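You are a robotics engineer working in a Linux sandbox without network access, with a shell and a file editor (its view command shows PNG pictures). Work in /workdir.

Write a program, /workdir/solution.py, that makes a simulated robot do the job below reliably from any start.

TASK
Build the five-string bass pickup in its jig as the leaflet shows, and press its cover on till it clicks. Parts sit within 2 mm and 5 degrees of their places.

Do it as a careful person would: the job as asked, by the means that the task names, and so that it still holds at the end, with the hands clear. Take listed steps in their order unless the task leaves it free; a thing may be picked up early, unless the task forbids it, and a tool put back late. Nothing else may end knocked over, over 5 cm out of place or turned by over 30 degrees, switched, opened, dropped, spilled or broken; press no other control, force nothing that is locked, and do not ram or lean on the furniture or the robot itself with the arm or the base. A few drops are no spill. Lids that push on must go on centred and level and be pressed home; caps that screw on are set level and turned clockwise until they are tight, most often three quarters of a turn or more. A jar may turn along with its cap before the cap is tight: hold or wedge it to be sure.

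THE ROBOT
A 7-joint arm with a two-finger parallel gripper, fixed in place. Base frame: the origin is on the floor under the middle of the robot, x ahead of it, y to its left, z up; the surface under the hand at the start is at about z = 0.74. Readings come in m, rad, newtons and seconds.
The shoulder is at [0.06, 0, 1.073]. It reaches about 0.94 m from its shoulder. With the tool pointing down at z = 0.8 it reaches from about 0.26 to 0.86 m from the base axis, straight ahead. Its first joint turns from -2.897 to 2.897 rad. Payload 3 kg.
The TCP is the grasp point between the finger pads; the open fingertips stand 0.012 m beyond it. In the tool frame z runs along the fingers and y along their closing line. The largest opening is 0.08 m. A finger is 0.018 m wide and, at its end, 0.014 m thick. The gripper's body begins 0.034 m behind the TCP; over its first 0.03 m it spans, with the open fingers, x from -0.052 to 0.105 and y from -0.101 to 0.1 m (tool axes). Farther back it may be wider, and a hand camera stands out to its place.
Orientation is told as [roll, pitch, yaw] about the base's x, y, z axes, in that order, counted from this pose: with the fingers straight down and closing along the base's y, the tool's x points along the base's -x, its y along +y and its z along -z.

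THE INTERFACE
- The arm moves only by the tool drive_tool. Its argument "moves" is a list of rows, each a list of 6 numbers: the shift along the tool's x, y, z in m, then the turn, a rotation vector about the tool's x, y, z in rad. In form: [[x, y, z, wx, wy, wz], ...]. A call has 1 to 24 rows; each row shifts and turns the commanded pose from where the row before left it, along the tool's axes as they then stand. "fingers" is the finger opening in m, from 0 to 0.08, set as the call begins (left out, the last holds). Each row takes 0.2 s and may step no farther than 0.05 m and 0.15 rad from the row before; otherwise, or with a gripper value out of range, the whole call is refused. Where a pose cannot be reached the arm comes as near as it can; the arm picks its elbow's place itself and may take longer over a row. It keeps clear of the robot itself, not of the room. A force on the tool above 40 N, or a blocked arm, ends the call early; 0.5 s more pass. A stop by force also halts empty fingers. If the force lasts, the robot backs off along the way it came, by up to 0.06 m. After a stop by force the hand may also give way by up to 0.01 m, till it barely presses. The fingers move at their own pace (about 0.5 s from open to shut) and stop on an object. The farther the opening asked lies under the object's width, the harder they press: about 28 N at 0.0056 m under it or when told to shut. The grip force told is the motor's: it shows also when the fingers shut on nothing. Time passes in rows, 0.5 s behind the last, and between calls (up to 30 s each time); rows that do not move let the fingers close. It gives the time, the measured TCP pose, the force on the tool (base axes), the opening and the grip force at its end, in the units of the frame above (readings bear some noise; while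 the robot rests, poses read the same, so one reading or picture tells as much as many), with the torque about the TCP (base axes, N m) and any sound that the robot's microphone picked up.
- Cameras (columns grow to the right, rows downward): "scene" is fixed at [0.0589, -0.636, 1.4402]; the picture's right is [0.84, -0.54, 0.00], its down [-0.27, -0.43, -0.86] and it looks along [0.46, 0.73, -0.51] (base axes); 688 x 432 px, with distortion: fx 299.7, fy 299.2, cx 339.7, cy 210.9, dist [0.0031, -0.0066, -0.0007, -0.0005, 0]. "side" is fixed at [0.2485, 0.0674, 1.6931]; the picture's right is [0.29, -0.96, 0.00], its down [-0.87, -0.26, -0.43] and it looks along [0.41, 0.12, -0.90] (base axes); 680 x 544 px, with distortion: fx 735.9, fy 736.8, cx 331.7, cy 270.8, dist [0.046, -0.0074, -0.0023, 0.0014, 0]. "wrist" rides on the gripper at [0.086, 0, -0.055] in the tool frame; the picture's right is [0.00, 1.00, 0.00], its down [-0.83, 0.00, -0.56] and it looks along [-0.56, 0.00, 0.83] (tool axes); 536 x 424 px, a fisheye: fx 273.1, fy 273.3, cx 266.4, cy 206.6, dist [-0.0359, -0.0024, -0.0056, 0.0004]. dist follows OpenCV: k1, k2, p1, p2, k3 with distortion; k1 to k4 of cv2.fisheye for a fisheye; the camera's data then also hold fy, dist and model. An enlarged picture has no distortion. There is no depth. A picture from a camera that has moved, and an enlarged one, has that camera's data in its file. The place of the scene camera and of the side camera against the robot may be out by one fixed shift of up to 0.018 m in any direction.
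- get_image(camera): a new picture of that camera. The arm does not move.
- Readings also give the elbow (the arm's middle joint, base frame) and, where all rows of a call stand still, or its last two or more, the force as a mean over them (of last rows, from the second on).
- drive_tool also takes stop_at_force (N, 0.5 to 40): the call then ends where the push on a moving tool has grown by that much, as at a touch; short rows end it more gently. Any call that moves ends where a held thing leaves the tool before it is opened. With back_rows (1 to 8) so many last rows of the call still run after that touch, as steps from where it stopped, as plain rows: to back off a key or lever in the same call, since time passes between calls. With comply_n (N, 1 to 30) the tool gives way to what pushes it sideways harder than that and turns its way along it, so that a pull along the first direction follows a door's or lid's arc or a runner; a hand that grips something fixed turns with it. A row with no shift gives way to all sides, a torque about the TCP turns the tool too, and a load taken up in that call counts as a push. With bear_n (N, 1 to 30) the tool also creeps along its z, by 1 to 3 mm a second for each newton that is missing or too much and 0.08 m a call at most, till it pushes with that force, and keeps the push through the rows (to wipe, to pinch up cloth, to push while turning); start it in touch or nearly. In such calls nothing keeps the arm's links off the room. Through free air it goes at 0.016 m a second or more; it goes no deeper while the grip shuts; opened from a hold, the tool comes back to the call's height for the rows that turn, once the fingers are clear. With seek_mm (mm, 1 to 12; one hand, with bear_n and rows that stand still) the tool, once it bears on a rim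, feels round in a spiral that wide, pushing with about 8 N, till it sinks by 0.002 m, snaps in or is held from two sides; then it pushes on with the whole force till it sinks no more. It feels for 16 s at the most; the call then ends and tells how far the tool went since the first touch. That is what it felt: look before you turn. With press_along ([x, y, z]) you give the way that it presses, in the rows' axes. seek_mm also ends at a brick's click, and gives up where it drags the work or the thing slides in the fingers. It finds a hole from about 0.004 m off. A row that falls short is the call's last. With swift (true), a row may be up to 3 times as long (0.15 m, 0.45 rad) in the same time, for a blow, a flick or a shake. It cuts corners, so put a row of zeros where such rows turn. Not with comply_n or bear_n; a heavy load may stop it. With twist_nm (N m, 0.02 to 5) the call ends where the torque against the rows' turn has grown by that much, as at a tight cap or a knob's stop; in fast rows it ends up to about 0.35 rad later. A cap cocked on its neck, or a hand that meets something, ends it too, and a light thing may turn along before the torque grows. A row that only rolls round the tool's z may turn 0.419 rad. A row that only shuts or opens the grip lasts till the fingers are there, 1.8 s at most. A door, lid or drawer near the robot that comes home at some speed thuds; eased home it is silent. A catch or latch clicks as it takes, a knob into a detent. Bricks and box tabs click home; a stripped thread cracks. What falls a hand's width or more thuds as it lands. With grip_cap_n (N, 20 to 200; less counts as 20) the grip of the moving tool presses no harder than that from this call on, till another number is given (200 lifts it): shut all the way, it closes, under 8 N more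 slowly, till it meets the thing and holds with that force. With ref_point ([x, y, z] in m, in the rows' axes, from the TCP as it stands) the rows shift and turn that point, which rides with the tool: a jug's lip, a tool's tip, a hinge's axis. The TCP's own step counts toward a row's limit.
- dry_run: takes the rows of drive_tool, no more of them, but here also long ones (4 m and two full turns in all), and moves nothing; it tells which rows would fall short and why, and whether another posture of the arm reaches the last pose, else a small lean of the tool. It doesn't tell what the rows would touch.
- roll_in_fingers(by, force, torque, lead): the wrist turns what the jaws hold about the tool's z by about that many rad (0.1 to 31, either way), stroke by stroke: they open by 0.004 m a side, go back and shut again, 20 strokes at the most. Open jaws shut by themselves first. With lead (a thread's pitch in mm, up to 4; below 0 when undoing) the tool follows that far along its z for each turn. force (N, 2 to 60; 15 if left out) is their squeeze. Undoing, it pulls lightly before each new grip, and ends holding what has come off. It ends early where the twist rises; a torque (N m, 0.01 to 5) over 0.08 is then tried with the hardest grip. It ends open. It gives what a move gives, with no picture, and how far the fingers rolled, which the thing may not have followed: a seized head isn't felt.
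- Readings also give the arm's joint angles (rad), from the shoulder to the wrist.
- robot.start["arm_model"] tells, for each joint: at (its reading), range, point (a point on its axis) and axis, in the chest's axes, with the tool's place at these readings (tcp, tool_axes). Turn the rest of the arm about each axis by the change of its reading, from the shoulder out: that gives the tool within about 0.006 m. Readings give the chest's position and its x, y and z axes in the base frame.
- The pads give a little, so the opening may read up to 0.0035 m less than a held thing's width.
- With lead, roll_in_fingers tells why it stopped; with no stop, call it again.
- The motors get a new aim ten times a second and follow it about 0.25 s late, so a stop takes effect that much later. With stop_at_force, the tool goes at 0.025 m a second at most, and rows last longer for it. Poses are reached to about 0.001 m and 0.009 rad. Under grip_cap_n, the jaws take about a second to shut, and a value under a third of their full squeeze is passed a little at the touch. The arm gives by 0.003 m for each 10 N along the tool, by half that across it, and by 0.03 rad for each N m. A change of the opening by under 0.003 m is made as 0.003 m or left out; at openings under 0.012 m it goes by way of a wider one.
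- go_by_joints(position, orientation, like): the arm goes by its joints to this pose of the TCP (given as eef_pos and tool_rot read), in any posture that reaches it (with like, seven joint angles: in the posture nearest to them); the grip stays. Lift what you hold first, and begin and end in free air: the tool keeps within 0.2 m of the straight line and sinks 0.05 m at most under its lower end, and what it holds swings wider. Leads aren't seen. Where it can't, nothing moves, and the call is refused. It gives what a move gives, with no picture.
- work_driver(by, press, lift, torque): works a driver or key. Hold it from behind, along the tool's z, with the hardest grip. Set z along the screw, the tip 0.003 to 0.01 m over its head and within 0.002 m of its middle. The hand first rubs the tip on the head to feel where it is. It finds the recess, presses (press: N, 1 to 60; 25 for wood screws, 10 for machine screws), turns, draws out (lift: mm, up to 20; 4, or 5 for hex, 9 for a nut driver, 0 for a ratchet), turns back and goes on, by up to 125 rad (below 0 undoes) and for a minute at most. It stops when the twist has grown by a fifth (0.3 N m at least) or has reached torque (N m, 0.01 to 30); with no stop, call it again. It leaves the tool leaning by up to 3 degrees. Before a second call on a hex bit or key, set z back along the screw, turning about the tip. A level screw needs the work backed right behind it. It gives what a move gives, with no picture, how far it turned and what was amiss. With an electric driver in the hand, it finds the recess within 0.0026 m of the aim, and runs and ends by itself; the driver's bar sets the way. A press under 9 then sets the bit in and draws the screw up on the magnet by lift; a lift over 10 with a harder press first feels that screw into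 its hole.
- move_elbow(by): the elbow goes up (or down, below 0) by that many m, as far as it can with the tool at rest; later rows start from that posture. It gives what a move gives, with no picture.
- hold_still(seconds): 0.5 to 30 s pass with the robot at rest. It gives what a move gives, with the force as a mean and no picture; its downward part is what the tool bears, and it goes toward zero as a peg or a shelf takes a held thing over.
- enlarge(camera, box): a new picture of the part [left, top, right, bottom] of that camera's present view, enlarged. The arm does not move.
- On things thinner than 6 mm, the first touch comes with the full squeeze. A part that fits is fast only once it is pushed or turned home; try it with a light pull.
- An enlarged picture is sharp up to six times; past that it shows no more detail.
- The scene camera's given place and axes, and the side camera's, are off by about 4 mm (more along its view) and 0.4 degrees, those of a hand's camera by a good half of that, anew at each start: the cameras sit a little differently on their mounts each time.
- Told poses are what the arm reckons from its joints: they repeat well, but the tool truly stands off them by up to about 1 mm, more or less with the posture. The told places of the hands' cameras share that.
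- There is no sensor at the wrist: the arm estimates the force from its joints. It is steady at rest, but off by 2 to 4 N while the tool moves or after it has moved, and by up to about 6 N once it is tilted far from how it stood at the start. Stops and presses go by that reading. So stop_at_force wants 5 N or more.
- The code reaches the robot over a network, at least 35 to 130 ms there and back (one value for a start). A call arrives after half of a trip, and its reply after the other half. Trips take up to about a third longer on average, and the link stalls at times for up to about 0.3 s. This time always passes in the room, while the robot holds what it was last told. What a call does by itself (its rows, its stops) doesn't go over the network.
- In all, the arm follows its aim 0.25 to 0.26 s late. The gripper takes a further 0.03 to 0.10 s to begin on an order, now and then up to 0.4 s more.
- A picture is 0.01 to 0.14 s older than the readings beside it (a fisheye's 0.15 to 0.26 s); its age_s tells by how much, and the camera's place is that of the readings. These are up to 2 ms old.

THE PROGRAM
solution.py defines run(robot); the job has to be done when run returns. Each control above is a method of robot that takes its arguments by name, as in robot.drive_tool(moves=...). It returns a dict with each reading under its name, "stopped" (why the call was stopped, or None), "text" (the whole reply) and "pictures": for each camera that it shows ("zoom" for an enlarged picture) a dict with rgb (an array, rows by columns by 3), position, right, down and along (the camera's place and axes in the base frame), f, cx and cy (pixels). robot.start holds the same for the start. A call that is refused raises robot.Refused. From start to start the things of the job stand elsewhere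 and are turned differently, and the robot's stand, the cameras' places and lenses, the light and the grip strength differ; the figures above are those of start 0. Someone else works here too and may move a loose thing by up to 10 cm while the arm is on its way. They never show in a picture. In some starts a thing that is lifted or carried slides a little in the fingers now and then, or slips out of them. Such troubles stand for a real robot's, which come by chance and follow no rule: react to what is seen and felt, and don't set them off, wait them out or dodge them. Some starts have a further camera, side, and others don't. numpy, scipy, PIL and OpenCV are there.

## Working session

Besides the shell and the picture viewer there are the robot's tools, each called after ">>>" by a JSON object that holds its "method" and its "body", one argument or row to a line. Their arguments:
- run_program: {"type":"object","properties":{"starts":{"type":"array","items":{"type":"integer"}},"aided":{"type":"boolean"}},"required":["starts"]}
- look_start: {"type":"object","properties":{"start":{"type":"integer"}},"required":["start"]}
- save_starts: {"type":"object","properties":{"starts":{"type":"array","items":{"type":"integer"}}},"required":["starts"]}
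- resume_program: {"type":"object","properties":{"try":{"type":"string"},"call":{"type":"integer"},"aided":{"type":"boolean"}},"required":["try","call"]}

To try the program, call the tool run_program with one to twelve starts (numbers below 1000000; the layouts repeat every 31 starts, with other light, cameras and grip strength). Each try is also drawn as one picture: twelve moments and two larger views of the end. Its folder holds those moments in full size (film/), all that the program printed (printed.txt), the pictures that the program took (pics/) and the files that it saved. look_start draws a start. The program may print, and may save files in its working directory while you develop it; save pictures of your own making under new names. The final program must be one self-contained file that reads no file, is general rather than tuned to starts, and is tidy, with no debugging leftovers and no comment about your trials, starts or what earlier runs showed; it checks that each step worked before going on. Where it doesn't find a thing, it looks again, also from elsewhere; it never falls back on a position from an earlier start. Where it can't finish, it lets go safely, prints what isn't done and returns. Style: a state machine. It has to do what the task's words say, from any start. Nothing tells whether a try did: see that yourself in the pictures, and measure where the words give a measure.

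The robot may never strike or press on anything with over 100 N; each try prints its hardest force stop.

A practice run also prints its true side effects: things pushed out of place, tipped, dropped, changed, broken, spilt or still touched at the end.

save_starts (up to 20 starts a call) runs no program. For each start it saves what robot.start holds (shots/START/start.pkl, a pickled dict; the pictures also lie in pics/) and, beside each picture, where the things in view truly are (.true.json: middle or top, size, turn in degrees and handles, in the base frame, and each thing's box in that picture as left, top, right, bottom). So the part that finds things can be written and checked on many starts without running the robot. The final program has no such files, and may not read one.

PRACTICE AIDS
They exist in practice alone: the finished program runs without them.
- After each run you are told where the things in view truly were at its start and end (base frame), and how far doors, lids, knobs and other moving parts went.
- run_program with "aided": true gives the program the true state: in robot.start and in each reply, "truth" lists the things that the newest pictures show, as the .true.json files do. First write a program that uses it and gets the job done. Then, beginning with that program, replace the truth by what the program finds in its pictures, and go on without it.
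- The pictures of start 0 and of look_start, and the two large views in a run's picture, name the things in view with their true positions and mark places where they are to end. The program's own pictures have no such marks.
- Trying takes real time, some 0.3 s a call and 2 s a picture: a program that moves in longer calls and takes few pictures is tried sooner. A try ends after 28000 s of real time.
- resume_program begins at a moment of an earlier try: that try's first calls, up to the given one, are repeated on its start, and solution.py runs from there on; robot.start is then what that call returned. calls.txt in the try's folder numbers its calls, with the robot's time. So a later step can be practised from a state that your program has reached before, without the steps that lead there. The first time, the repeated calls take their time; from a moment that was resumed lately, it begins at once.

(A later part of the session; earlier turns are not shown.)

```bash
cd /workdir && cat src/c_arm.py src/d_eye.py
```

```text
# ---------------------------------------------------------------- the arm

DOWN = np.diag([-1.0, 1.0, -1.0])
SHOULDER = np.array([0.06, 0.0, 1.073])
FINGERTIP = 12 * MM
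MID_TWIST = np.pi / 4


class Trouble(Exception):
    """A step did not work; the text tells which."""


def tool_pose(position, yaw, lean=(0, 0, 0)):
    """The tool pointing down, turned by yaw and then leant about a level axis."""
    return pose(position, (turn(lean) @ turn(Z * yaw))[:3, :3] @ DOWN)


def to_polar(T):
    """Radius, azimuth, height, wrist twist and lean: values that blend without passing a joint limit."""
    x, y, _ = T[:3, 3] - SHOULDER
    azimuth = np.arctan2(y, x)
    axes = turn(-Z * azimuth)[:3, :3] @ T[:3, :3] @ DOWN
    lean = unit(np.cross(Z, axes[:, 2])) * np.arccos(np.clip(axes[2, 2], -1, 1))
    twist = wrap(yaw_of(turn(-lean)[:3, :3] @ axes) - MID_TWIST) + MID_TWIST
    return np.array([np.hypot(x, y), azimuth, T[2, 3], twist, lean[0], lean[1]])


def from_polar(values):
    radius, azimuth, height, twist, lean_x, lean_y = values
    local = tool_pose((radius, 0, height), twist, (lean_x, lean_y, 0))
    return shift(*SHOULDER[:2]) @ turn(Z * azimuth) @ local


def spare_reach(T):
    """How much farther the arm could stretch at this pose; below 0 it is out of reach."""
    x, y, z = apply(inverse(T), SHOULDER) + [0, 0, 0.207]
    return 0.7194 - np.hypot(np.hypot(x, y) - 0.088, z)


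def in_range(T, spare=10 * MM):
    radius, _, _, twist, _, _ = to_polar(T)
    return spare_reach(T) > spare and radius > 0.27 and abs(twist - MID_TWIST) < 2.6


def line(start, goal, step, angle_step=0.13):
    """Poses from start to goal along a straight line."""
    way = difference(start, goal)
    count = int(max(1, np.ceil(norm(way[:3]) / step - 1e-6), np.ceil(norm(way[3:]) / angle_step)))
    return [nudged(start, way * (i + 1) / count) for i in range(count)]


def arc(start, goal, step):
    """Poses from start to goal on a way round the robot."""
    a, b = to_polar(start), to_polar(goal)
    for count in itertools.count(1):
        poses = [from_polar(a + (b - a) * i / count) for i in range(count + 1)]
        rows = np.array([difference(p, q) for p, q in zip(poses, poses[1:])])
        if norm(rows[:, :3]).max() <= step and norm(rows[:, 3:]).max() <= 0.14:
            return poses[1:]


class Arm:
    """Keeps track of the commanded pose (aim) and of the newest readings."""

    def __init__(self, robot):
        self.robot = robot
        self.read(robot.start)
        self.aim = self.pose

    def read(self, reply):
        self.reply = reply
        self.pose = pose(reply["eef_pos"], Rotation.from_euler("xyz", reply["tool_rot"]).as_matrix() @ DOWN)
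        self.force = np.array(reply["wrist_force"])
        self.opening = reply["gripper_width"]
        self.squeeze = reply["finger_force"]

    def follow(self, poses, rest=0, **options):
        """Drives through the poses; tells why it was stopped on the way, or None."""
        poses = [self.aim] + list(poses)
        poses += [poses[-1]] * rest
        rows = [difference(a, b).tolist() for a, b in zip(poses, poses[1:])]
        for i in range(0, len(rows), 24):
            self.read(self.robot.drive_tool(moves=rows[i:i + 24], **options))
            if self.reply["stopped"]:
                self.aim = self.pose
                return self.reply["stopped"]
        self.aim = poses[-1]
        return None

    def travel(self, goal, step=45 * MM, rest=2, **options):
        return self.follow(arc(self.aim, goal, step), rest, **options)

    def slide(self, goal, step=10 * MM, rest=1, **options):
        return self.follow(line(self.aim, goal, step), rest, **options)

    def fingers(self, opening, rest=4, **options):
        self.follow([], rest, fingers=float(np.clip(opening, 0, 0.08)), **options)


# ---------------------------------------------------------------- the hand camera

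def camera_pose(picture):
    u, _, v = np.linalg.svd(np.array([picture["right"], picture["down"], picture["along"]]).T)
    return pose(picture["position"], u @ v)


class View:
    """An enlarged (undistorted) picture of the hand camera."""

    def __init__(self, picture, eye, opening):
        self.eye, self.rgb = eye, picture["rgb"]
        self.focal, self.centre = picture["f"], np.array([picture["cx"], picture["cy"]])
        self.size = np.array(self.rgb.shape[1::-1])
        self.tool = camera_pose(picture) @ inverse(eye.told_mount)
        self.hand = hand_shape(opening)
        self.tones = cv2.GaussianBlur(np.log(self.rgb.astype(np.float32) + 15), (0, 0), 0.9)

    @property
    def camera(self):
        return self.tool @ self.eye.mount

    def project(self, points):
        local = apply(inverse(self.camera), points)
        return local[..., :2] / np.maximum(local[..., 2:], 1e-3) * self.focal + self.centre

    def inside(self, pixels, margin=0):
        return ((pixels >= margin) & (pixels <= self.size - 1 - margin)).all(axis=-1)

    def hidden(self, points, blockers=()):
        """Which points lie behind the hand or behind one of the (shape, pose) blockers."""
        hidden = np.zeros(len(points), bool)
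        for shape, T in [(self.hand, self.tool), *blockers]:
            to_shape = inverse(T)
            hidden |= shape.hides(apply(to_shape, self.camera[:3, 3]), apply(to_shape, points))
        return hidden

    def clear_mask(self):
        """1 where the picture is free of the hand."""
        mask = np.ones(self.rgb.shape[:2], np.float32)
        for solid in self.hand.solids[1:]:
            outline = cv2.convexHull(self.project(apply(self.tool, solid.corners)).round().astype(np.int32))
            cv2.fillConvexPoly(mask, outline, 0)
        return cv2.erode(mask, np.ones((9, 9)), borderValue=0)


class Eye:
    """Takes views, and knows how the camera truly sits on the hand."""

    def __init__(self, arm):
        self.arm = arm
        self.lens = arm.reply["pictures"]["wrist"]
        self.told_mount = inverse(arm.pose) @ camera_pose(self.lens)
        self.mount = self.told_mount

    def fisheye_pixels(self, points):
        lens = self.lens
        local = apply(inverse(self.arm.pose @ self.mount), points)
        angle = np.arctan2(norm(local[:, :2]), local[:, 2])
        radius = angle * np.polyval([*lens["dist"][::-1], 1], angle ** 2)
        return unit(local[:, :2]) * radius[:, None] * [lens["f"], lens["fy"]] + [lens["cx"], lens["cy"]]

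    def look(self, points, margin=6):
        """An enlarged view that shows the points."""
        pixels = self.fisheye_pixels(points)
        limit = np.array(self.lens["rgb"].shape[1::-1]) - 1
        middle = np.clip((pixels.min(axis=0) + pixels.max(axis=0)) / 2, 0, limit)
        half = np.maximum(np.ptp(pixels, axis=0) / 2 + margin, 40)
        return self.enlarge(np.r_[np.maximum(middle - half, 0), np.minimum(middle + half, limit)])

    def enlarge(self, box):
        reply = self.arm.robot.enlarge(camera="wrist", box=[int(round(v)) for v in box])
        return View(reply["pictures"]["zoom"], self, self.arm.opening)

    def stand_off(self, point, distance, yaw, lean=(0, 0, 0)):
        """The tool pose from which the camera looks straight at the point."""
        axes = tool_pose((0, 0, 0), yaw, lean)
        return shift(*(point - apply(axes @ self.mount, Z * distance))) @ axes


# ---------------------------------------------------------------- fitting shapes to views

Match = namedtuple("Match", "points pixels normals weights expected")


def match_edges(shape, T, view, reach, blockers=()):
    """Looks across each visible edge of the shape for the nearest edge in the picture."""
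    index = shape.visible(apply(inverse(T), view.camera[:3, 3]))
    points = apply(T, shape.points[index])
    pixels = view.project(points)
    shown = view.inside(pixels, reach + 3) & ~view.hidden(points, blockers)
    index, pixels = index[shown], pixels[shown]
    if not len(index):
        return Match(np.zeros((0, 3)), pixels, pixels, np.zeros(0), 0.0)
    along = unit(view.project(apply(T, shape.points[index] + 0.1 * MM * shape.tangents[index])) - pixels)
    across = along[:, ::-1] * [1, -1]
    steps = np.arange(-np.ceil(reach) - 1, np.ceil(reach) + 1.1, 0.5)
    profile = 0
    for offset in (-1.5, 0, 1.5):
        grid = ((pixels + offset * along)[:, None] + steps[:, None] * across[:, None]).astype(np.float32)
        profile = profile + cv2.remap(view.tones, grid[..., 0], grid[..., 1], cv2.INTER_CUBIC) / 3
    slope = norm(profile[:, 2:] - profile[:, :-2])
    before, here, after, steps = slope[:, :-2], slope[:, 1:-1], slope[:, 2:], steps[2:-2]
    merit = np.where((here > before) & (here >= after), np.minimum(here, 0.15), 0)
    merit = merit * np.exp(-0.5 * (steps / (0.6 * reach)) ** 2)
    best = np.arange(len(index)), merit.argmax(axis=1)
    bend = np.minimum(before[best] - 2 * here[best] + after[best], -1e-9)
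    offsets = steps[best[1]] + 0.25 * (before[best] - after[best]) / bend
    weights = np.clip((here[best] - 0.035) / 0.1, 0, 1) * (merit[best] > 0) * shape.weights[index]
    found = weights > 0
    return Match(shape.points[index][found], (pixels + offsets[:, None] * across)[found],
                 across[found], weights[found], shape.weights[index].sum())


def edge_equations(match, T, view, reach):
    """Normal equations for a step of T, and how much of the edges agree with the picture."""
    in_camera = inverse(view.camera) @ T
    local = apply(in_camera, match.points)
    ray = local[:, :2] / local[:, 2:]
    misses = ((ray * view.focal + view.centre - match.pixels) * match.normals).sum(axis=1)
    pull = np.c_[match.normals, -(match.normals * ray).sum(axis=1)] * view.focal / local[:, 2:]
    pull = pull @ in_camera[:3, :3]
    J = np.c_[pull, np.cross(match.points, pull)]
    weights = match.weights / (1 + (misses / (0.3 * reach)) ** 2) / 4
    agreement = (match.weights * np.exp(-0.5 * misses ** 2)).sum()
    return J.T @ (J * weights[:, None]), J.T @ (weights * misses), agreement


def fit(shape, guess, views, spread, reaches=(8, 5, 3, 2), blockers=(), start=None):
    """The pose near the guess (spread: its doubt along its own six axes) that suits the views best.

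    Also gives the share of the visible edges that the pictures bear out."""
    prior = np.diag(np.asarray(spread, float) ** -2)
    T = guess if start is None else start
    for reach in reaches:
        matches = [match_edges(shape, T, view, reach, blockers) for view in views]
        for _ in range(3):
            H, g, agreement = map(sum, zip(*[edge_equations(m, T, v, reach) for m, v in zip(matches, views)]))
            T = nudged(T, -np.linalg.solve(H + prior, g + prior @ difference(guess, T)))
    return T, agreement / max(sum(m.expected for m in matches), 10)
```

```bash
cd /workdir && cat src/e_search.py src/f_survey.py src/g_things.py
```

```text
# ---------------------------------------------------------------- searching views for things

TABLE_GUESS = 0.74


class Relief:
    """Edges and colours of several views, gathered on a grid of places above a patch of the table.

    An edge is kept as a complex number with twice its direction as the angle."""

    LEVEL = 3 * MM

    def __init__(self, views, low, high, table, cell=1.5 * MM, levels=18):
        self.views, self.cell, self.table = views, cell, table
        self.origin = np.r_[low[:2], table]
        self.size = tuple(np.ceil((high[:2] - low[:2]) / cell).astype(int))
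        edges = np.zeros((levels, *self.size[::-1], 2), np.float32)
        tones = np.zeros((levels, *self.size[::-1], 3), np.float32)
        seen = np.zeros((levels, *self.size[::-1]), np.float32)
        for view in views:
            flat, shown = self.flatten(view)
            field = self.edge_field(flat, shown)
            flat = self.shrink(flat * shown[..., None])
            shown = self.shrink(shown)
            for level in range(levels):
                lift = self.lifting(view, level * self.LEVEL)
                for total, layer in ((edges, field), (tones, flat), (seen, shown)):
                    total[level] += cv2.warpAffine(layer, lift, self.size)
        share = 1 / np.maximum(seen, 0.5)[..., None]
        self.edges = (edges * share).view(np.complex64)[..., 0]
        self.tones, self.seen = tones * share, seen

    def shrink(self, layer):
        return cv2.resize(layer, self.size, interpolation=cv2.INTER_AREA)

    def flatten(self, view):
        """The view as the table's plane would look from above, at half the cell size."""
        to_camera = inverse(view.camera)
        corner = apply(to_camera, self.origin - [self.cell / 4, self.cell / 4, 0])
        lens = np.array([[view.focal, 0, view.centre[0]], [0, view.focal, view.centre[1]], [0, 0, 1]])
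        warp = lens @ np.c_[to_camera[:3, :2] * self.cell / 2, corner]
        size, flags = (2 * self.size[0], 2 * self.size[1]), cv2.WARP_INVERSE_MAP | cv2.INTER_LINEAR
        flat = cv2.warpPerspective(view.tones, warp, size, flags=flags, borderMode=cv2.BORDER_REPLICATE)
        shown = cv2.warpPerspective(view.clear_mask(), warp, size, flags=flags)
        ahead = np.add.outer(np.arange(size[1]) * warp[2, 1], np.arange(size[0]) * warp[2, 0]) + warp[2, 2]
        return flat, (shown * (ahead > 0)).astype(np.float32)

    def edge_field(self, flat, shown):
        dx, dy = (cv2.Sobel(flat, -1, *order, scale=1000 / 8) for order in ((1, 0), (0, 1)))
        strongest = (dx * dx + dy * dy).argmax(axis=2)[..., None]
        dx, dy = (np.take_along_axis(d, strongest, 2)[..., 0] for d in (dx, dy))
        on_edge = cv2.Canny(dx.astype(np.int16), dy.astype(np.int16), 15, 30, L2gradient=True) > 0
        power = dx * dx + dy * dy + 1e-6
        field = np.dstack([dy * dy - dx * dx, -2 * dx * dy]) * (on_edge * shown / power)[..., None]
        field = cv2.GaussianBlur(self.shrink(field.astype(np.float32)), (0, 0), 1.0) * 5
        return field / np.maximum(norm(field), 1)[..., None]

    def lifting(self, view, height):
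        """Moves a flattened view from the table's plane to one that is higher."""
        eye = (view.camera[:3, 3] - self.origin) / self.cell
        scale = 1 - height / self.cell / eye[2]
        return np.c_[np.eye(2) * scale, eye[:2] * (1 - scale)]

    def cells(self, points):
        index = np.rint((points - self.origin) / [self.cell, self.cell, self.LEVEL]).astype(np.int32)
        x, y, z = (np.clip(index[..., i], 0, n - 1) for i, n in enumerate(self.seen.shape[::-1]))
        return (z * self.size[1] + y) * self.size[0] + x

    def places(self, mask, every=2):
        """The table's points under the cells of a mask."""
        y, x = np.nonzero(mask[::every, ::every])
        return self.origin + np.c_[x, y, 0 * x] * self.cell * every

    def score(self, outline, positions, axes):
        """How well an outline lies on edges, for many poses at once."""
        points, tangents = outline
        cells = self.cells(positions[:, None] + points @ axes.transpose(0, 2, 1))
        return (self.edges.ravel()[cells] * unturn(tangents @ axes.transpose(0, 2, 1))).real.mean(axis=1)

    def score_everywhere(self, outline, T, places):
        """The same for one pose over each of many places."""
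        points, tangents = outline
        middle = self.origin + np.r_[self.size, 0] // 2 * self.cell
        offsets = self.cells(middle + apply(T, points)) - self.cells(middle)
        edges = self.edges.ravel().take(self.cells(places)[:, None] + offsets, mode="clip")
        return (edges @ unturn(tangents @ T[:3, :3].T).astype(np.complex64)).real / len(points)


def unturn(directions):
    return (directions[..., 0] - 1j * directions[..., 1]) ** 2


def outline_of(shape, attitude, count=64):
    """Points and directions of the edges that a shape in this attitude shows from above."""
    up = attitude[2, :3]
    index = shape.visible(shape.middle + up * 100)
    index = index[np.abs(shape.tangents[index] @ up) < 0.7]
    marks = np.cumsum(shape.weights[index])
    index = index[np.searchsorted(marks, (np.arange(count) + 0.5) / count * marks[-1])]
    return shape.points[index], shape.tangents[index]


def resting(shape, lift=0, pitch=0, roll=0):
    """A pose with the shape's middle over the origin and its lowest point at lift (mm and degrees)."""
    T = turn(Y * np.radians(pitch)) @ turn(X * np.radians(roll)) @ shift(*-shape.middle)
    return shift(z=lift * MM - apply(T, shape.corners)[:, 2].min()) @ T


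def scan(relief, shape, attitudes, places, yaws, count, apart):
    """The best few poses, some way apart, among all places, yaws and attitudes."""
    best = np.zeros(len(places))
    poses = np.zeros((len(places), 4, 4))
    for attitude in attitudes:
        outline = outline_of(shape, attitude)
        for yaw in yaws:
            T = turn(Z * yaw) @ attitude
            scores = relief.score_everywhere(outline, T, places)
            better = scores > best
            best[better], poses[better] = scores[better], T
    poses[:, :3, 3] += places
    chosen = []
    while len(chosen) < count and best.max(initial=0) > 0.2:
        chosen.append(best.argmax())
        best[norm(places - places[chosen[-1]]) < apart] = 0
    return list(poses[chosen])


def climb(relief, shape, T, spread):
    """Improves a pose by random trials that close in on the best."""
    outline, dice = outline_of(shape, T), np.random.default_rng(0)
    corners = shape.solids[0].corners
    for scale in (1.0, 1.0, 0.7, 0.7, 0.5, 0.35, 0.25):
        steps = np.vstack([np.zeros(6), dice.normal(size=(400, 6)) * spread * scale])
        axes = T[:3, :3] @ Rotation.from_rotvec(steps[:, 3:]).as_matrix()
        positions = apply(T, shape.middle + steps[:, :3]) - axes @ shape.middle
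        sunk = relief.table - positions[:, 2] - (axes[:, 2] @ corners.T).min(axis=1)
        positions[:, 2] += np.maximum(sunk, 0)
        best = relief.score(outline, positions, axes).argmax()
        T = pose(positions[best], axes[best])
    return T


# ---------------------------------------------------------------- the jig and the camera's mount

def jig_in(view):
    """The jig's pose if the view shows it. Its y axis points away from the robot."""
    foot = apply(view.tool, [-0.13, 0, 0])
    relief = Relief([view], foot - 0.33, foot + 0.33, TABLE_GUESS, 2 * MM, 11)
    warmth = relief.tones[6, ..., 0] - relief.tones[6, ..., 2]
    pads = cv2.GaussianBlur(warmth, (0, 0), 14) - cv2.GaussianBlur(warmth, (0, 0), 3) > 0.1
    places = relief.places(pads & (relief.seen[6] > 0.9))
    for guess in scan(relief, SHAPES["jig"], [shift()], places, np.radians(np.arange(0, 180, 3)), 3, 0.03):
        T, agreement = fit(SHAPES["jig"], guess, [view], [0.005, 0.005, 0.003, 0.005, 0.005, 0.05], (4, 3, 2))
        if agreement > 0.5:
            return T if T[:3, 1] @ (T[:3, 3] - SHOULDER) > 0 else T @ turn(Z * np.pi)
    return None


def find_jig(arm, eye):
    """Sweeps the hand camera round the robot, the second time from other places."""
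    here = to_polar(arm.pose)[1]
    for radius, azimuths in ((0.47, (30, 65, -5, -40, 100)), (0.56, range(-58, 120, 22))):
        for azimuth in sorted(np.radians(azimuths), key=lambda a: abs(a - here)):
            arm.travel(from_polar([radius, azimuth, 1.09, 0, 0, 0]))
            jig = jig_in(eye.enlarge([126, 20, 406, 290]))
            if jig is not None:
                return jig
    raise Trouble("the jig was not found")


def calibration_views(arm, eye, jig):
    shape, views = SHAPES["jig"], []
    azimuth = to_polar(jig @ pose(axes=DOWN))[1]
    for twist, pitch, roll in ((0, -15, 0), (-80, 10, 15), (-30, 20, 0), (50, 0, -20), (100, 25, 0), (170, 15, 0)):
        yaw = azimuth + np.radians(twist)
        lean = apply(turn(Z * yaw), np.radians([roll, pitch, 0]))
        stand = eye.stand_off(apply(jig, shape.middle), 0.21, yaw, lean)
        if in_range(stand):
            arm.travel(stand, rest=3)
            views.append(eye.look(apply(jig, shape.corners)))
    return views


def calibrate(eye, jig, views):
    """Finds the camera's mount and the jig's pose that agree with the jig as seen from all sides."""
    def misses(x):
        mount, level = nudged(eye.told_mount, x[:6]), flat_pose(*x[6:])
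        rows = [difference(level, view.tool @ mount @ T) / np.repeat([0.3 * MM, 0.002], 3) for view, T in seen]
        return np.r_[np.ravel(rows), x[:6] / 0.005]

    x = np.r_[np.zeros(6), jig[:3, 3], yaw_of(jig)]
    for reaches, doubt in (((30, 20, 14, 10, 6, 3, 2), 0.01), ((10, 6, 3, 2), 0.002), ((4, 3, 2), 0.002)):
        fits = [(view, *fit(SHAPES["jig"], jig, [view], [doubt] * 6, reaches)) for view in views]
        seen = [(view, inverse(view.camera) @ T) for view, T, agreement in fits if agreement > 0.35]
        if len(seen) >= 2:
            x = least_squares(misses, x, loss="soft_l1", x_scale=MM).x
            eye.mount, jig = nudged(eye.told_mount, x[:6]), flat_pose(*x[6:])
    if len(seen) < 4 or np.abs(misses(x)).mean() > 1.5:
        return None
    return jig


def survey_views(arm, eye, jig, spots):
    """A view of the table round each spot (given along and across the jig)."""
    views = []
    for along, across in spots:
        spot = jig @ shift(along, across)
        yaw = yaw_of(jig) + np.pi / 2
        stands = [eye.stand_off(spot[:3, 3], 0.34, yaw, apply(turn(Z * yaw), Y * np.radians(pitch)))
                  for pitch in (18, 9, 0, -9, -18)]
        stands = [T for T in stands if in_range(T) and apply(inverse(jig), T[:3, 3])[1] < 0.13]
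        if stands:
            arm.travel(stands[0])
            views.append(eye.enlarge([151, 92, 381, 290]))
    return views


# ---------------------------------------------------------------- finding the things on the table

class Thing:
    def __init__(self, kind, T, agreement=1.0):
        self.kind, self.shape, self.T, self.agreement = kind, SHAPES[kind], T, agreement

    @property
    def middle(self):
        return apply(self.T, self.shape.middle)

    @property
    def corners(self):
        return apply(self.T, self.shape.corners)

    def surface(self, step=2 * MM):
        """Points on the upper side."""
        places = grid(self.corners.min(axis=0), self.corners.max(axis=0), step)
        heights = self.shape.top(self.T, places)
        return np.c_[places, heights][heights > 0]

    def overlap(self, other):
        """The share of this thing's upper side that lies inside or under the other."""
        points = self.surface()
        return (other.shape.top(other.T, points[:, :2]) > points[:, 2] - self.shape.high[2] / 2).mean()


# Warmth (log red over blue) and lightness of each kind against the table, and how it may lie:
# (lift in mm, pitch and roll in degrees).
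Look = namedtuple("Look", "warmth lightness attitudes")
LOOKS = {
    "tray": Look((0.5, 1.3), (-1.3, 0.0), [(0, 0, 0)]),
    "holder": Look((0.5, 1.3), (-1.3, 0.0), [(0, 0, 0)]),
    "plate": Look((1.1, 2.5), (-1.0, 1.2), [(0, 0, 0), (14, 0, 0), (0, 10, 0), (0, -10, 0), (0, 0, 16), (0, 0, -16)]),
    "cover": Look((0.1, 0.6), (-2.0, 0.3), [(0, 0, 0), (14, 0, 0), (0, 10, 0), (0, -10, 0)]),
    "coil": Look((0.25, 1.2), (0.1, 1.5),
                 [(0, 0, 0), (15, 0, 0), (0, 13, 0), (0, -13, 0), (3, 0, 20), (3, 0, -20), (0, 0, 90)]),
    "magnet": Look((0.1, 0.45), (-0.9, 0.3), [(0, 0, 0), (7, 0, 0), (14, 0, 0), (0, 18, 0), (0, -18, 0), (0, 0, 90)]),
    "pole": Look((0.1, 0.7), (0.0, 1.5), [(0, 0, 0), (7, 0, 0), (14, 0, 0)]),
}


def table_tone(views):
    return np.median(np.vstack([view.tones[::8, ::8].reshape(-1, 3) for view in views]), axis=0)


def looks_like(kind, tones):
    """Which tones (counted from the table's) suit the kind."""
    look = LOOKS[kind]
    warmth, lightness = tones[..., 0] - tones[..., 2], tones.mean(axis=-1)
    return ((look.warmth[0] < warmth) & (warmth < look.warmth[1])
            & (look.lightness[0] < lightness) & (lightness < look.lightness[1]))


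def views_of(views, point, count=4):
    """The views that show a point best."""
    offsets = [np.abs(view.project(point) / view.size - 0.5).max() for view in views]
    return [views[i] for i in np.argsort(offsets)[:count] if offsets[i] < 0.5]


def settle_on_table(shape, T, table):
    """The nearest pose in which the shape lies square on the table."""
    face = np.abs(T[2, :3]).argmax()
    up = T[:3, face] * np.sign(T[2, face])
    level = turn(unit(np.cross(up, Z)) * np.arccos(min(up[2], 1))) @ pose(axes=T[:3, :3])
    level = shift(*apply(T, shape.middle) - apply(level, shape.middle)) @ level
    return shift(z=table - apply(level, shape.corners)[:, 2].min()) @ level


def fit_thing(kind, guess, views, table, blockers, reaches=(5, 3, 2)):
    """Fits a thing freely, but takes it to lie square on the table if that suits the views as well."""
    shape = SHAPES[kind]
    loose = [0.003] * 3 + ([0.01, 0.01, 0.001] if kind == "pole" else [0.15, 0.05, 0.05])
    T, agreement = fit(shape, guess, views, loose, reaches, blockers)
    square = settle_on_table(shape, T, table)
    if norm(apply(square, shape.corners) - apply(T, shape.corners)).max() < 4 * MM:
        upright = np.abs(square[2, :3])
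        firm = np.r_[0.003 - 0.0028 * upright, 0.001 + (0.0 if kind == "pole" else 0.05) * upright]
        square, square_agreement = fit(shape, square, views, firm, reaches[-3:], blockers)
        if square_agreement > 0.93 * agreement:
            T, agreement = square, square_agreement
    return Thing(kind, T, agreement)


def candidates(kind, relief, tone, known, count):
    """Likely things of a kind, the best first."""
    shape = SHAPES[kind]
    suits = looks_like(kind, relief.tones - tone) & (relief.seen > 0.5)
    reach = 2 if kind == "pole" else 5
    mask = cv2.blur(suits[1:12].any(axis=0).astype(np.float32), (2 * reach + 1,) * 2) > 0.3
    attitudes = [resting(shape, *attitude) for attitude in LOOKS[kind].attitudes]
    if kind == "pole":
        guesses = scan(relief, shape, attitudes, relief.places(mask, 1), [0], count, 8 * MM)
    else:
        guesses = scan(relief, shape, attitudes, relief.places(mask), np.radians(np.arange(0, 180, 4)), count, 10 * MM)
    blockers = [(thing.shape, thing.T) for thing in known]
    found = []
    for T in guesses:
        turns = [0, 0, 0] if kind == "pole" else [0, 0, 0.03] if kind in ("tray", "holder") else [0.15, 0.08, 0.03]
        thing = Thing(kind, climb(relief, shape, T, np.array([0.003, 0.002, 0.003, *turns])))
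        colour = suits.ravel()[relief.cells(thing.surface())].mean()
        views = views_of(relief.views, thing.middle)
        if colour > 0.3 and views:
            thing = fit_thing(kind, thing.T, views, relief.table, blockers)
            thing.colour = suits.ravel()[relief.cells(thing.surface())].mean()
            found.append(thing)
    return sorted(found, key=lambda thing: -thing.agreement)
```

```bash
cd /workdir && cat dev/tools.py dev/ds.py dev/t_det.py dev/t_ortho.py dev/e4.py dev/e2.py tr.py; ls runs shots v | head -120
```

```text
import pickle as _pk
np.set_printoptions(precision=2,suppress=True,linewidth=200)
def draw(view, items, scale=1.5, gamma=0.6, blockers=()):
    im=cv2.resize((255*(view.rgb[...,::-1]/255)**gamma).astype(np.uint8),None,fx=scale,fy=scale,interpolation=cv2.INTER_CUBIC)
    cols=[(0,255,0),(0,0,255),(255,0,255),(0,255,255),(255,255,0),(255,128,0)]
    for k,(sh,T) in enumerate(items):
        i=sh.visible(apply(inverse(T),view.camera[:3,3])); P=apply(T,sh.points[i])
        if sh is not view.hand: P=P[~view.hidden(P,[it for j,it in enumerate(items) if j!=k and it[0] is not view.hand])]
        for u in view.project(P):
            x,y=((u+0.5)*scale-0.5).round().astype(int)
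            if 0<=x<im.shape[1] and 0<=y<im.shape[0]: im[y,x]=cols[k%6]
    return im
def pstr(T):
    return f"{T[:3,3]*1e3} rot {Rotation.from_matrix(T[:3,:3]).as_euler('xyz',degrees=True)}"
def dstr(A,B):
    d=difference(A,B); return f"{d[:3]*1e3} {np.degrees(d[3:])}"
_LOG=[]
_vinit=View.__init__
def _vi(self,picture,eye,opening):
    _vinit(self,picture,eye,opening); self.picture=picture; self.opening=opening; self.n=len(_LOG); _LOG.append(self)
View.__init__=_vi
def save_views(extra=None):
    if _LOG:
        e=_LOG[0].eye
        _pk.dump(dict(told=e.told_mount,mount=e.mount,views=[(v.picture,v.opening) for v in _LOG],extra=extra),open('views.pkl','wb'))
def load_views(d):
    D=_pk.load(open(d+'/views.pkl','rb'))
    class E: pass
    e=E(); e.told_mount=D['told']; e.mount=D['mount']; _LOG.clear()
    return e,[View(p,e,o) for p,o in D['views']],D['extra']
exec(open('lib.py').read()); exec(open('dev/tools.py').read())
import time,glob,sys,os
sys.path.insert(0,'.')
from tr import truth
KIND={'brass baseplate':'plate','bar magnet':'magnet','pickup coil':'coil','steel pole':'pole','pickup cover':'cover'}
def sets():
    out={}
    for d in glob.glob('runs/01[3-6]_start*'):
        if os.path.exists(d+'/views.pkl'): out[int(d.split('start')[1])]=d
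    return dict(sorted(out.items()))
exec(open('dev/ds.py').read())
for s,d in sets().items():
    if len(sys.argv)>1 and str(s) not in sys.argv[1:]: continue
    e,vs,x=load_views(d); J=x['jig']; vs=vs[x['n1']:]
    t0=time.time()
    C=apply(J,[[a,b,0] for a in (-0.46,0.46) for b in (-0.33,0.27)])
    R=Relief(vs,C.min(0),C.max(0),J[2,3]); tone=table_tone(vs); t1=time.time()
    known=[Thing('jig',J)]; TR=truth(s%31)
    print('==',s,f'{t1-t0:.1f}s')
    for kind,n,cnt in (('tray',1,3),('holder',1,3),('plate',1,4),('cover',1,4),('coil',2,8),('magnet',2,12),('pole',10,24)):
        t0=time.time(); c=candidates(kind,R,tone,known,cnt); o=''; got=0
        for t in c:
            ov=max([t.overlap(k) for k in known])
            tr=[q for q in TR if KIND[q['name']]==kind]
            dist=min([norm(t.middle-q['centre']) for q in tr],default=0)*1e3
            if ov>0.5: o+=f' x{t.agreement:.2f}'; continue
            if got<n: known.append(t); got+=1
            o+=f' {"" if dist<3 else "!"}{t.agreement:.2f}/{t.colour:.1f}'+(f'({dist:.0f})' if dist>1.5 else '')
        print(kind,f'{time.time()-t0:.1f}s',o)
exec(open('dev/ds.py').read())
ims=[]
for s in map(int,sys.argv[1:]):
    e,vs,x=load_views(sets()[s]); J=x['jig']; vs=vs[x['n1']:]
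    G=grid([-0.55,-0.3],[0.55,0.36],1.2e-3); w=len(np.unique(G[:,0])); P=apply(J,np.c_[G,0*G[:,0]]); acc=0;n=0
    for v in vs:
        u=v.project(P).reshape(-1,w,2).astype(np.float32); m=cv2.remap(v.clear_mask(),u[...,0],u[...,1],1)[...,None]
        acc=acc+m*cv2.remap(v.rgb,u[...,0],u[...,1],1); n=n+m
    im=np.ascontiguousarray((acc/np.maximum(n,1e-3))[::-1,:,::-1].clip(0,255).astype(np.uint8))
    for d in (0.2,0.23): cv2.line(im,(0,int((0.36-d)/1.2e-3)),(20,int((0.36-d)/1.2e-3)),(0,255,0))
    cv2.putText(im,str(s%31),(5,540),0,0.8,(0,255,255),2); ims.append(im)
cv2.imwrite('v/a.png',np.vstack([np.hstack(ims[i:i+2]) for i in range(0,len(ims),2)]))
def run(robot):
    arm=Arm(robot); eye=Eye(arm)
    jig=find_jig(arm,eye); n0=len(_LOG)
    vs=calibration_views(arm,eye,jig); n1=len(_LOG)
    J=calibrate(eye,jig,vs)
    print(len(vs),pstr(J) if J is not None else None,dstr(eye.told_mount,eye.mount))
    spots=[(a*s,b) for b,s in ((-0.16,1),(0.0,-1),(0.15,1)) for a in (-0.32,-0.16,0,0.16,0.32)]
    sv=survey_views(arm,eye,J if J is not None else jig,spots)
    save_views(dict(jig0=jig,jig=J,n0=n0,n1=n1))
class E:
    def __init__(s,robot):
        s.arm=Arm(robot); s.eye=Eye(s.arm); s.n=0; s.log=[]
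        s.eye.mount=nudged(s.eye.told_mount,np.array([0.53,-1.66,4.32,0.58,-0.34,-1.31])*1e-3)
        s.J=flat_pose(0.5982,0.16016,0.7402,np.pi/2); s.built=[]
    def show(s,t):
        a=s.arm; print('  ',t,'pose',pstr(a.pose@pose(axes=DOWN)),'err',(a.pose-a.aim)[:3,3]*1e3,'F',a.force,'w',a.opening,a.squeeze,'|',(a.reply['stopped'] or '')[:60], [k+':'+str(v) for k,v in a.reply.items() if 'sound' in k or 'hear' in k])
    def pic(s,v,items,tag):
        s.n+=1; cv2.imwrite(f'o{s.n:02d}_{tag}.png',draw(v,items)); s.log.append((tag,v.rgb,v.focal,v.centre,v.tool,s.arm.opening,[T for _,T in items]))
    def measure(s,kind,T,yaw,spread):
        sh=SHAPES[kind]; vs=[]; c=apply(T,sh.middle)
        for y in (yaw+0.8,yaw):
            s.arm.travel(s.eye.stand_off(c,0.2,y),fingers=0.08); vs.append(s.eye.look(apply(T,sh.corners),12))
        T2,q=fit(sh,T,vs,spread,(14,10,6,3,2)); print(kind,'at',pstr(T2),round(q,2)); s.pic(vs[1],[(sh,T2)],kind); return T2
    def pick(s,kind,T,tip,width):
        a=s.arm; sh=SHAPES[kind]
        G=T@shift(z=tip*MM+FINGERTIP)@pose(axes=DOWN)
        a.travel(shift(z=0.05)@G,fingers=(width+12)*MM); a.slide(shift(z=0.004)@G,rest=0); a.slide(G,1*MM,rest=3); s.show('at part')
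        s.held=inverse(a.pose)@T; s.held[1,3]=0
        a.fingers(0,5); s.show('shut'); a.slide(shift(z=0.01)@a.aim,3*MM,rest=0); a.slide(shift(z=0.07)@a.aim,0.03); s.show('lifted')
    def sight(s,kind,rel,tag):
        sh=SHAPES[kind]; a=s.arm
        pts=np.vstack([apply(a.pose@s.held,sh.corners),apply(s.J@rel,sh.corners*(3 if kind=='pole' else 1))])
        v=s.eye.look(pts,10)
        H,q=fit(sh,v.tool@s.held,[v],[2e-3,1e-3,1e-3,2e-2,2e-2,2e-2 if kind!='pole' else 1e-3],(14,10,6,3,2))
        print('  held',dstr(s.held,inverse(v.tool)@H),round(q,2)); s.held=inverse(v.tool)@H
        items=[(SHAPES['jig'],s.J)]+[(SHAPES[k],s.J@r) for k,r in s.built]
        base={'plate':0,'magnet':1,'coil':1,'pole':4 if rel[1,3]>0 else 5,'cover':1}[kind]
        B,q=fit(*items[base],[v],[1e-3,1e-3,.5e-3,3e-3,3e-3,1e-2],(10,6,3,2),blockers=[(sh,H)]+items[:base]+items[base+1:]); print('  base',dstr(items[base][1],B),round(q,2))
        J=B@inverse(items[base][1])@s.J
        s.pic(v,[(sh,H),(items[base][0],B),(v.hand,v.tool)],tag)
        return J@rel
    def centre(s,goal,fine=False):
        a=s.arm
        for i in range(4):
            e=(goal[:3,3]-(a.pose@s.held)[:3,3]); print('     centre',e*1e3)
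            if norm(e[:2])<0.3*MM: break
            if fine and norm(e[:2])<0.8*MM:
                arm_=(a.pose@s.held)[:3,3]-a.pose[:3,3]; w=np.cross(arm_,[e[0],e[1],0])/norm(arm_)**2
                a.slide(pose(a.aim[:3,3],turn(w)[:3,:3]@a.aim[:3,:3]),rest=3)
            else: a.slide(shift(*(e*[1,1,0]))@a.aim,rest=3)
    def place(s,kind,rel,rim_z,end_z,width):
        a=s.arm; goal=s.J@rel
        up=lambda z:shift(z=(z*MM-rel[2,3]))@goal@inverse(s.held)
        a.travel(up(rim_z+45),rest=0); a.slide(up(rim_z+8),0.02,rest=2)
        goal=s.sight(kind,rel,'hover')
        a.slide(up(rim_z+2),rest=3); s.centre(goal,kind=='pole'); s.show('over')
        dz=(a.pose@s.held)[2,3]-(goal[2,3]-rel[2,3]+end_z*MM)
        a.slide(shift(z=-dz)@a.aim,1*MM,rest=2,stop_at_force=7); s.show('down'); print('   part off',dstr(goal,a.pose@s.held))
        if kind=='cover': return goal
        a.fingers((width+4)*MM); s.show('open'); a.slide(shift(z=0.03)@a.aim,rest=2)
        s.built.append((kind,rel)); sh=SHAPES[kind]
        v=s.eye.look(apply(goal,sh.corners*(2 if kind=='pole' else 1)),10); items=[(SHAPES['jig'],s.J)]+[(SHAPES[k],s.J@r) for k,r in s.built]
        T,q=fit(sh,goal,[v],[1e-3,1e-3,2e-3,3e-2,3e-2,1e-2],(10,6,3,2),blockers=items[:-1]); print('  placed',dstr(goal,T),round(q,2)); s.pic(v,[(sh,T)],'placed')
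        a.slide(shift(z=0.05)@a.aim,0.03,rest=0)
def run(robot):
    e=E(robot); r=np.radians; fl=[3e-3,3e-3,1e-3,1e-2,1e-2,3e-2]
    try:
        T=e.measure('plate',flat_pose(0.736,0.428,0.7402,r(-11)),r(-11),fl); e.pick('plate',T,0,51); e.place('plate',shift(z=22*MM),29,21,51)
        T=e.measure('magnet',flat_pose(0.535,0.255,0.7402,r(5)),r(5),fl); e.pick('magnet',T,1,12); e.place('magnet',shift(0,11.6*MM,24*MM),28.5,23.5,12)
        T=e.measure('magnet',flat_pose(0.515,0.42,0.753,r(104)),r(104),[3e-3,3e-3,3e-3,3e-2,3e-2,3e-2]); e.pick('magnet',T,3.3,12); e.place('magnet',shift(0,-11.6*MM,24*MM),28.5,26,12)
        T=e.measure('coil',flat_pose(0.7,0.083,0.7402,r(46)),r(46),fl); e.pick('coil',T,5,22); e.place('coil',shift(0,11.6*MM,30*MM),38,29.5,22)
        T=e.measure('coil',flat_pose(0.717,0.233,0.7402,r(62)),r(62),fl); e.pick('coil',T,8.5,22); e.place('coil',shift(0,-11.6*MM,30*MM),38,33,22)
        poles=[(0.644,-0.03),(0.491,0.173),(0.663,0.26),(0.778,0.135),(0.762,-0.066),(0.646,-0.124),(0.775,-0.098),(0.653,0.005),(0.468,-0.053),(0.637,-0.081)]
        for p,(y,x) in zip(poles,itertools.product(ROWS,HOLES)):
            yaw=0 if p[0] in (0.644,0.653,0.637,0.646,0.775,0.762) else 1.57
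            if p[0] in (0.644,0.653,0.637,0.646,0.775,0.762): yaw=1.57 if p[0]>0.7 else 0.0
            yaw=1.57
            T=e.measure('pole',flat_pose(*p,0.7402,yaw),yaw,[3e-3,3e-3,1e-3,1e-3,1e-3,1e-3])
            if p[0]==0.644 or p[0]==0.637 or p[0]==0.646: pass
            e.pick('pole',T@shift(z=0),11 if abs(p[0]-0.645)>0.01 else 13,9.5); e.place('pole',shift(x*MM,y*MM,30*MM),42,36.5,9.5)
        T=e.measure('cover',flat_pose(0.49,0.096,0.7402,r(93)),r(93),fl); e.pick('cover',T,8,51); goal=e.place('cover',shift(z=24*MM),47,24,51)
        a=e.arm
        for i in range(10):
            a.slide(shift(z=-1*MM)@a.aim,rest=2); e.show('press'); print('   part off',dstr(goal,a.pose@e.held)); 
            if 'click' in a.reply['text']: print(a.reply['text'])
        a.slide(shift(z=8*MM)@a.aim,rest=2); a.fingers(0.06); a.slide(shift(z=0.05)@a.aim,rest=2)
        v=e.eye.look(apply(goal,SHAPES['cover'].corners),10); e.pic(v,[(SHAPES['cover'],goal)],'end')
    finally: _pk.dump(e.log,open('log.pkl','wb'))
import json,glob,numpy as np
def truth(s):
    out=[]
    for f in glob.glob(f'shots/{s}/pics/*.true.json'):
        for t in json.load(open(f))['things']:
            if not any(o['name']==t['name'] and o['centre']==t['centre'] for o in out): out.append(t)
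    return out
if __name__=='__main__':
  names=set(); allp=[]
  for s in range(31):
    T=truth(s)
    names|={t['name'] for t in T}
    allp+=[t['centre'] for t in T]
    print(s,len(T),'; '.join(f"{t['name'].split()[-1]} t{t['tilt']} z{t['foot_top_z']}" for t in T if t['tilt'] or t['foot_top_z'][0]>0.741), '| r', round(min(np.hypot(*t['centre'][:2]) for t in T),3),round(max(np.hypot(*t['centre'][:2]) for t in T),3))
  print(names, np.min(allp,0),np.max(allp,0))
runs:
002_start1
004_start0
005_start0
006_start0
007_start0
008_start0
009_start9
010_start0
011_start0
012_start31
012_start32
012_start33
012_start34
012_start35
012_start36
012_start37
012_start38
012_start39
012_start40
012_start41
012_start42
013_start62
013_start64
014_start63
014_start65
014_start66
014_start67
014_start68
014_start69
014_start70
014_start71
014_start72
014_start73
014_start74
014_start75

shots:
0
1
10
11
12
13
14
15
16
17
18
19
2
20
21
22
23
24
25
26
27
28
29
3
30
4
5
6
7
8
9

v:
a.png
b.png
c.png
m_coil.png
m_cover.png
m_holder.png
m_jig.png
m_magnet.png
m_plate.png
m_pole.png
m_tray.png
sheet_scene0.png
sheet_scene1.png
sheet_scene2.png
sheet_side0.png
sheet_side1.png
sheet_side2.png
sheet_wrist0.png
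sheet_wrist1.png
sheet_wrist2.png
```

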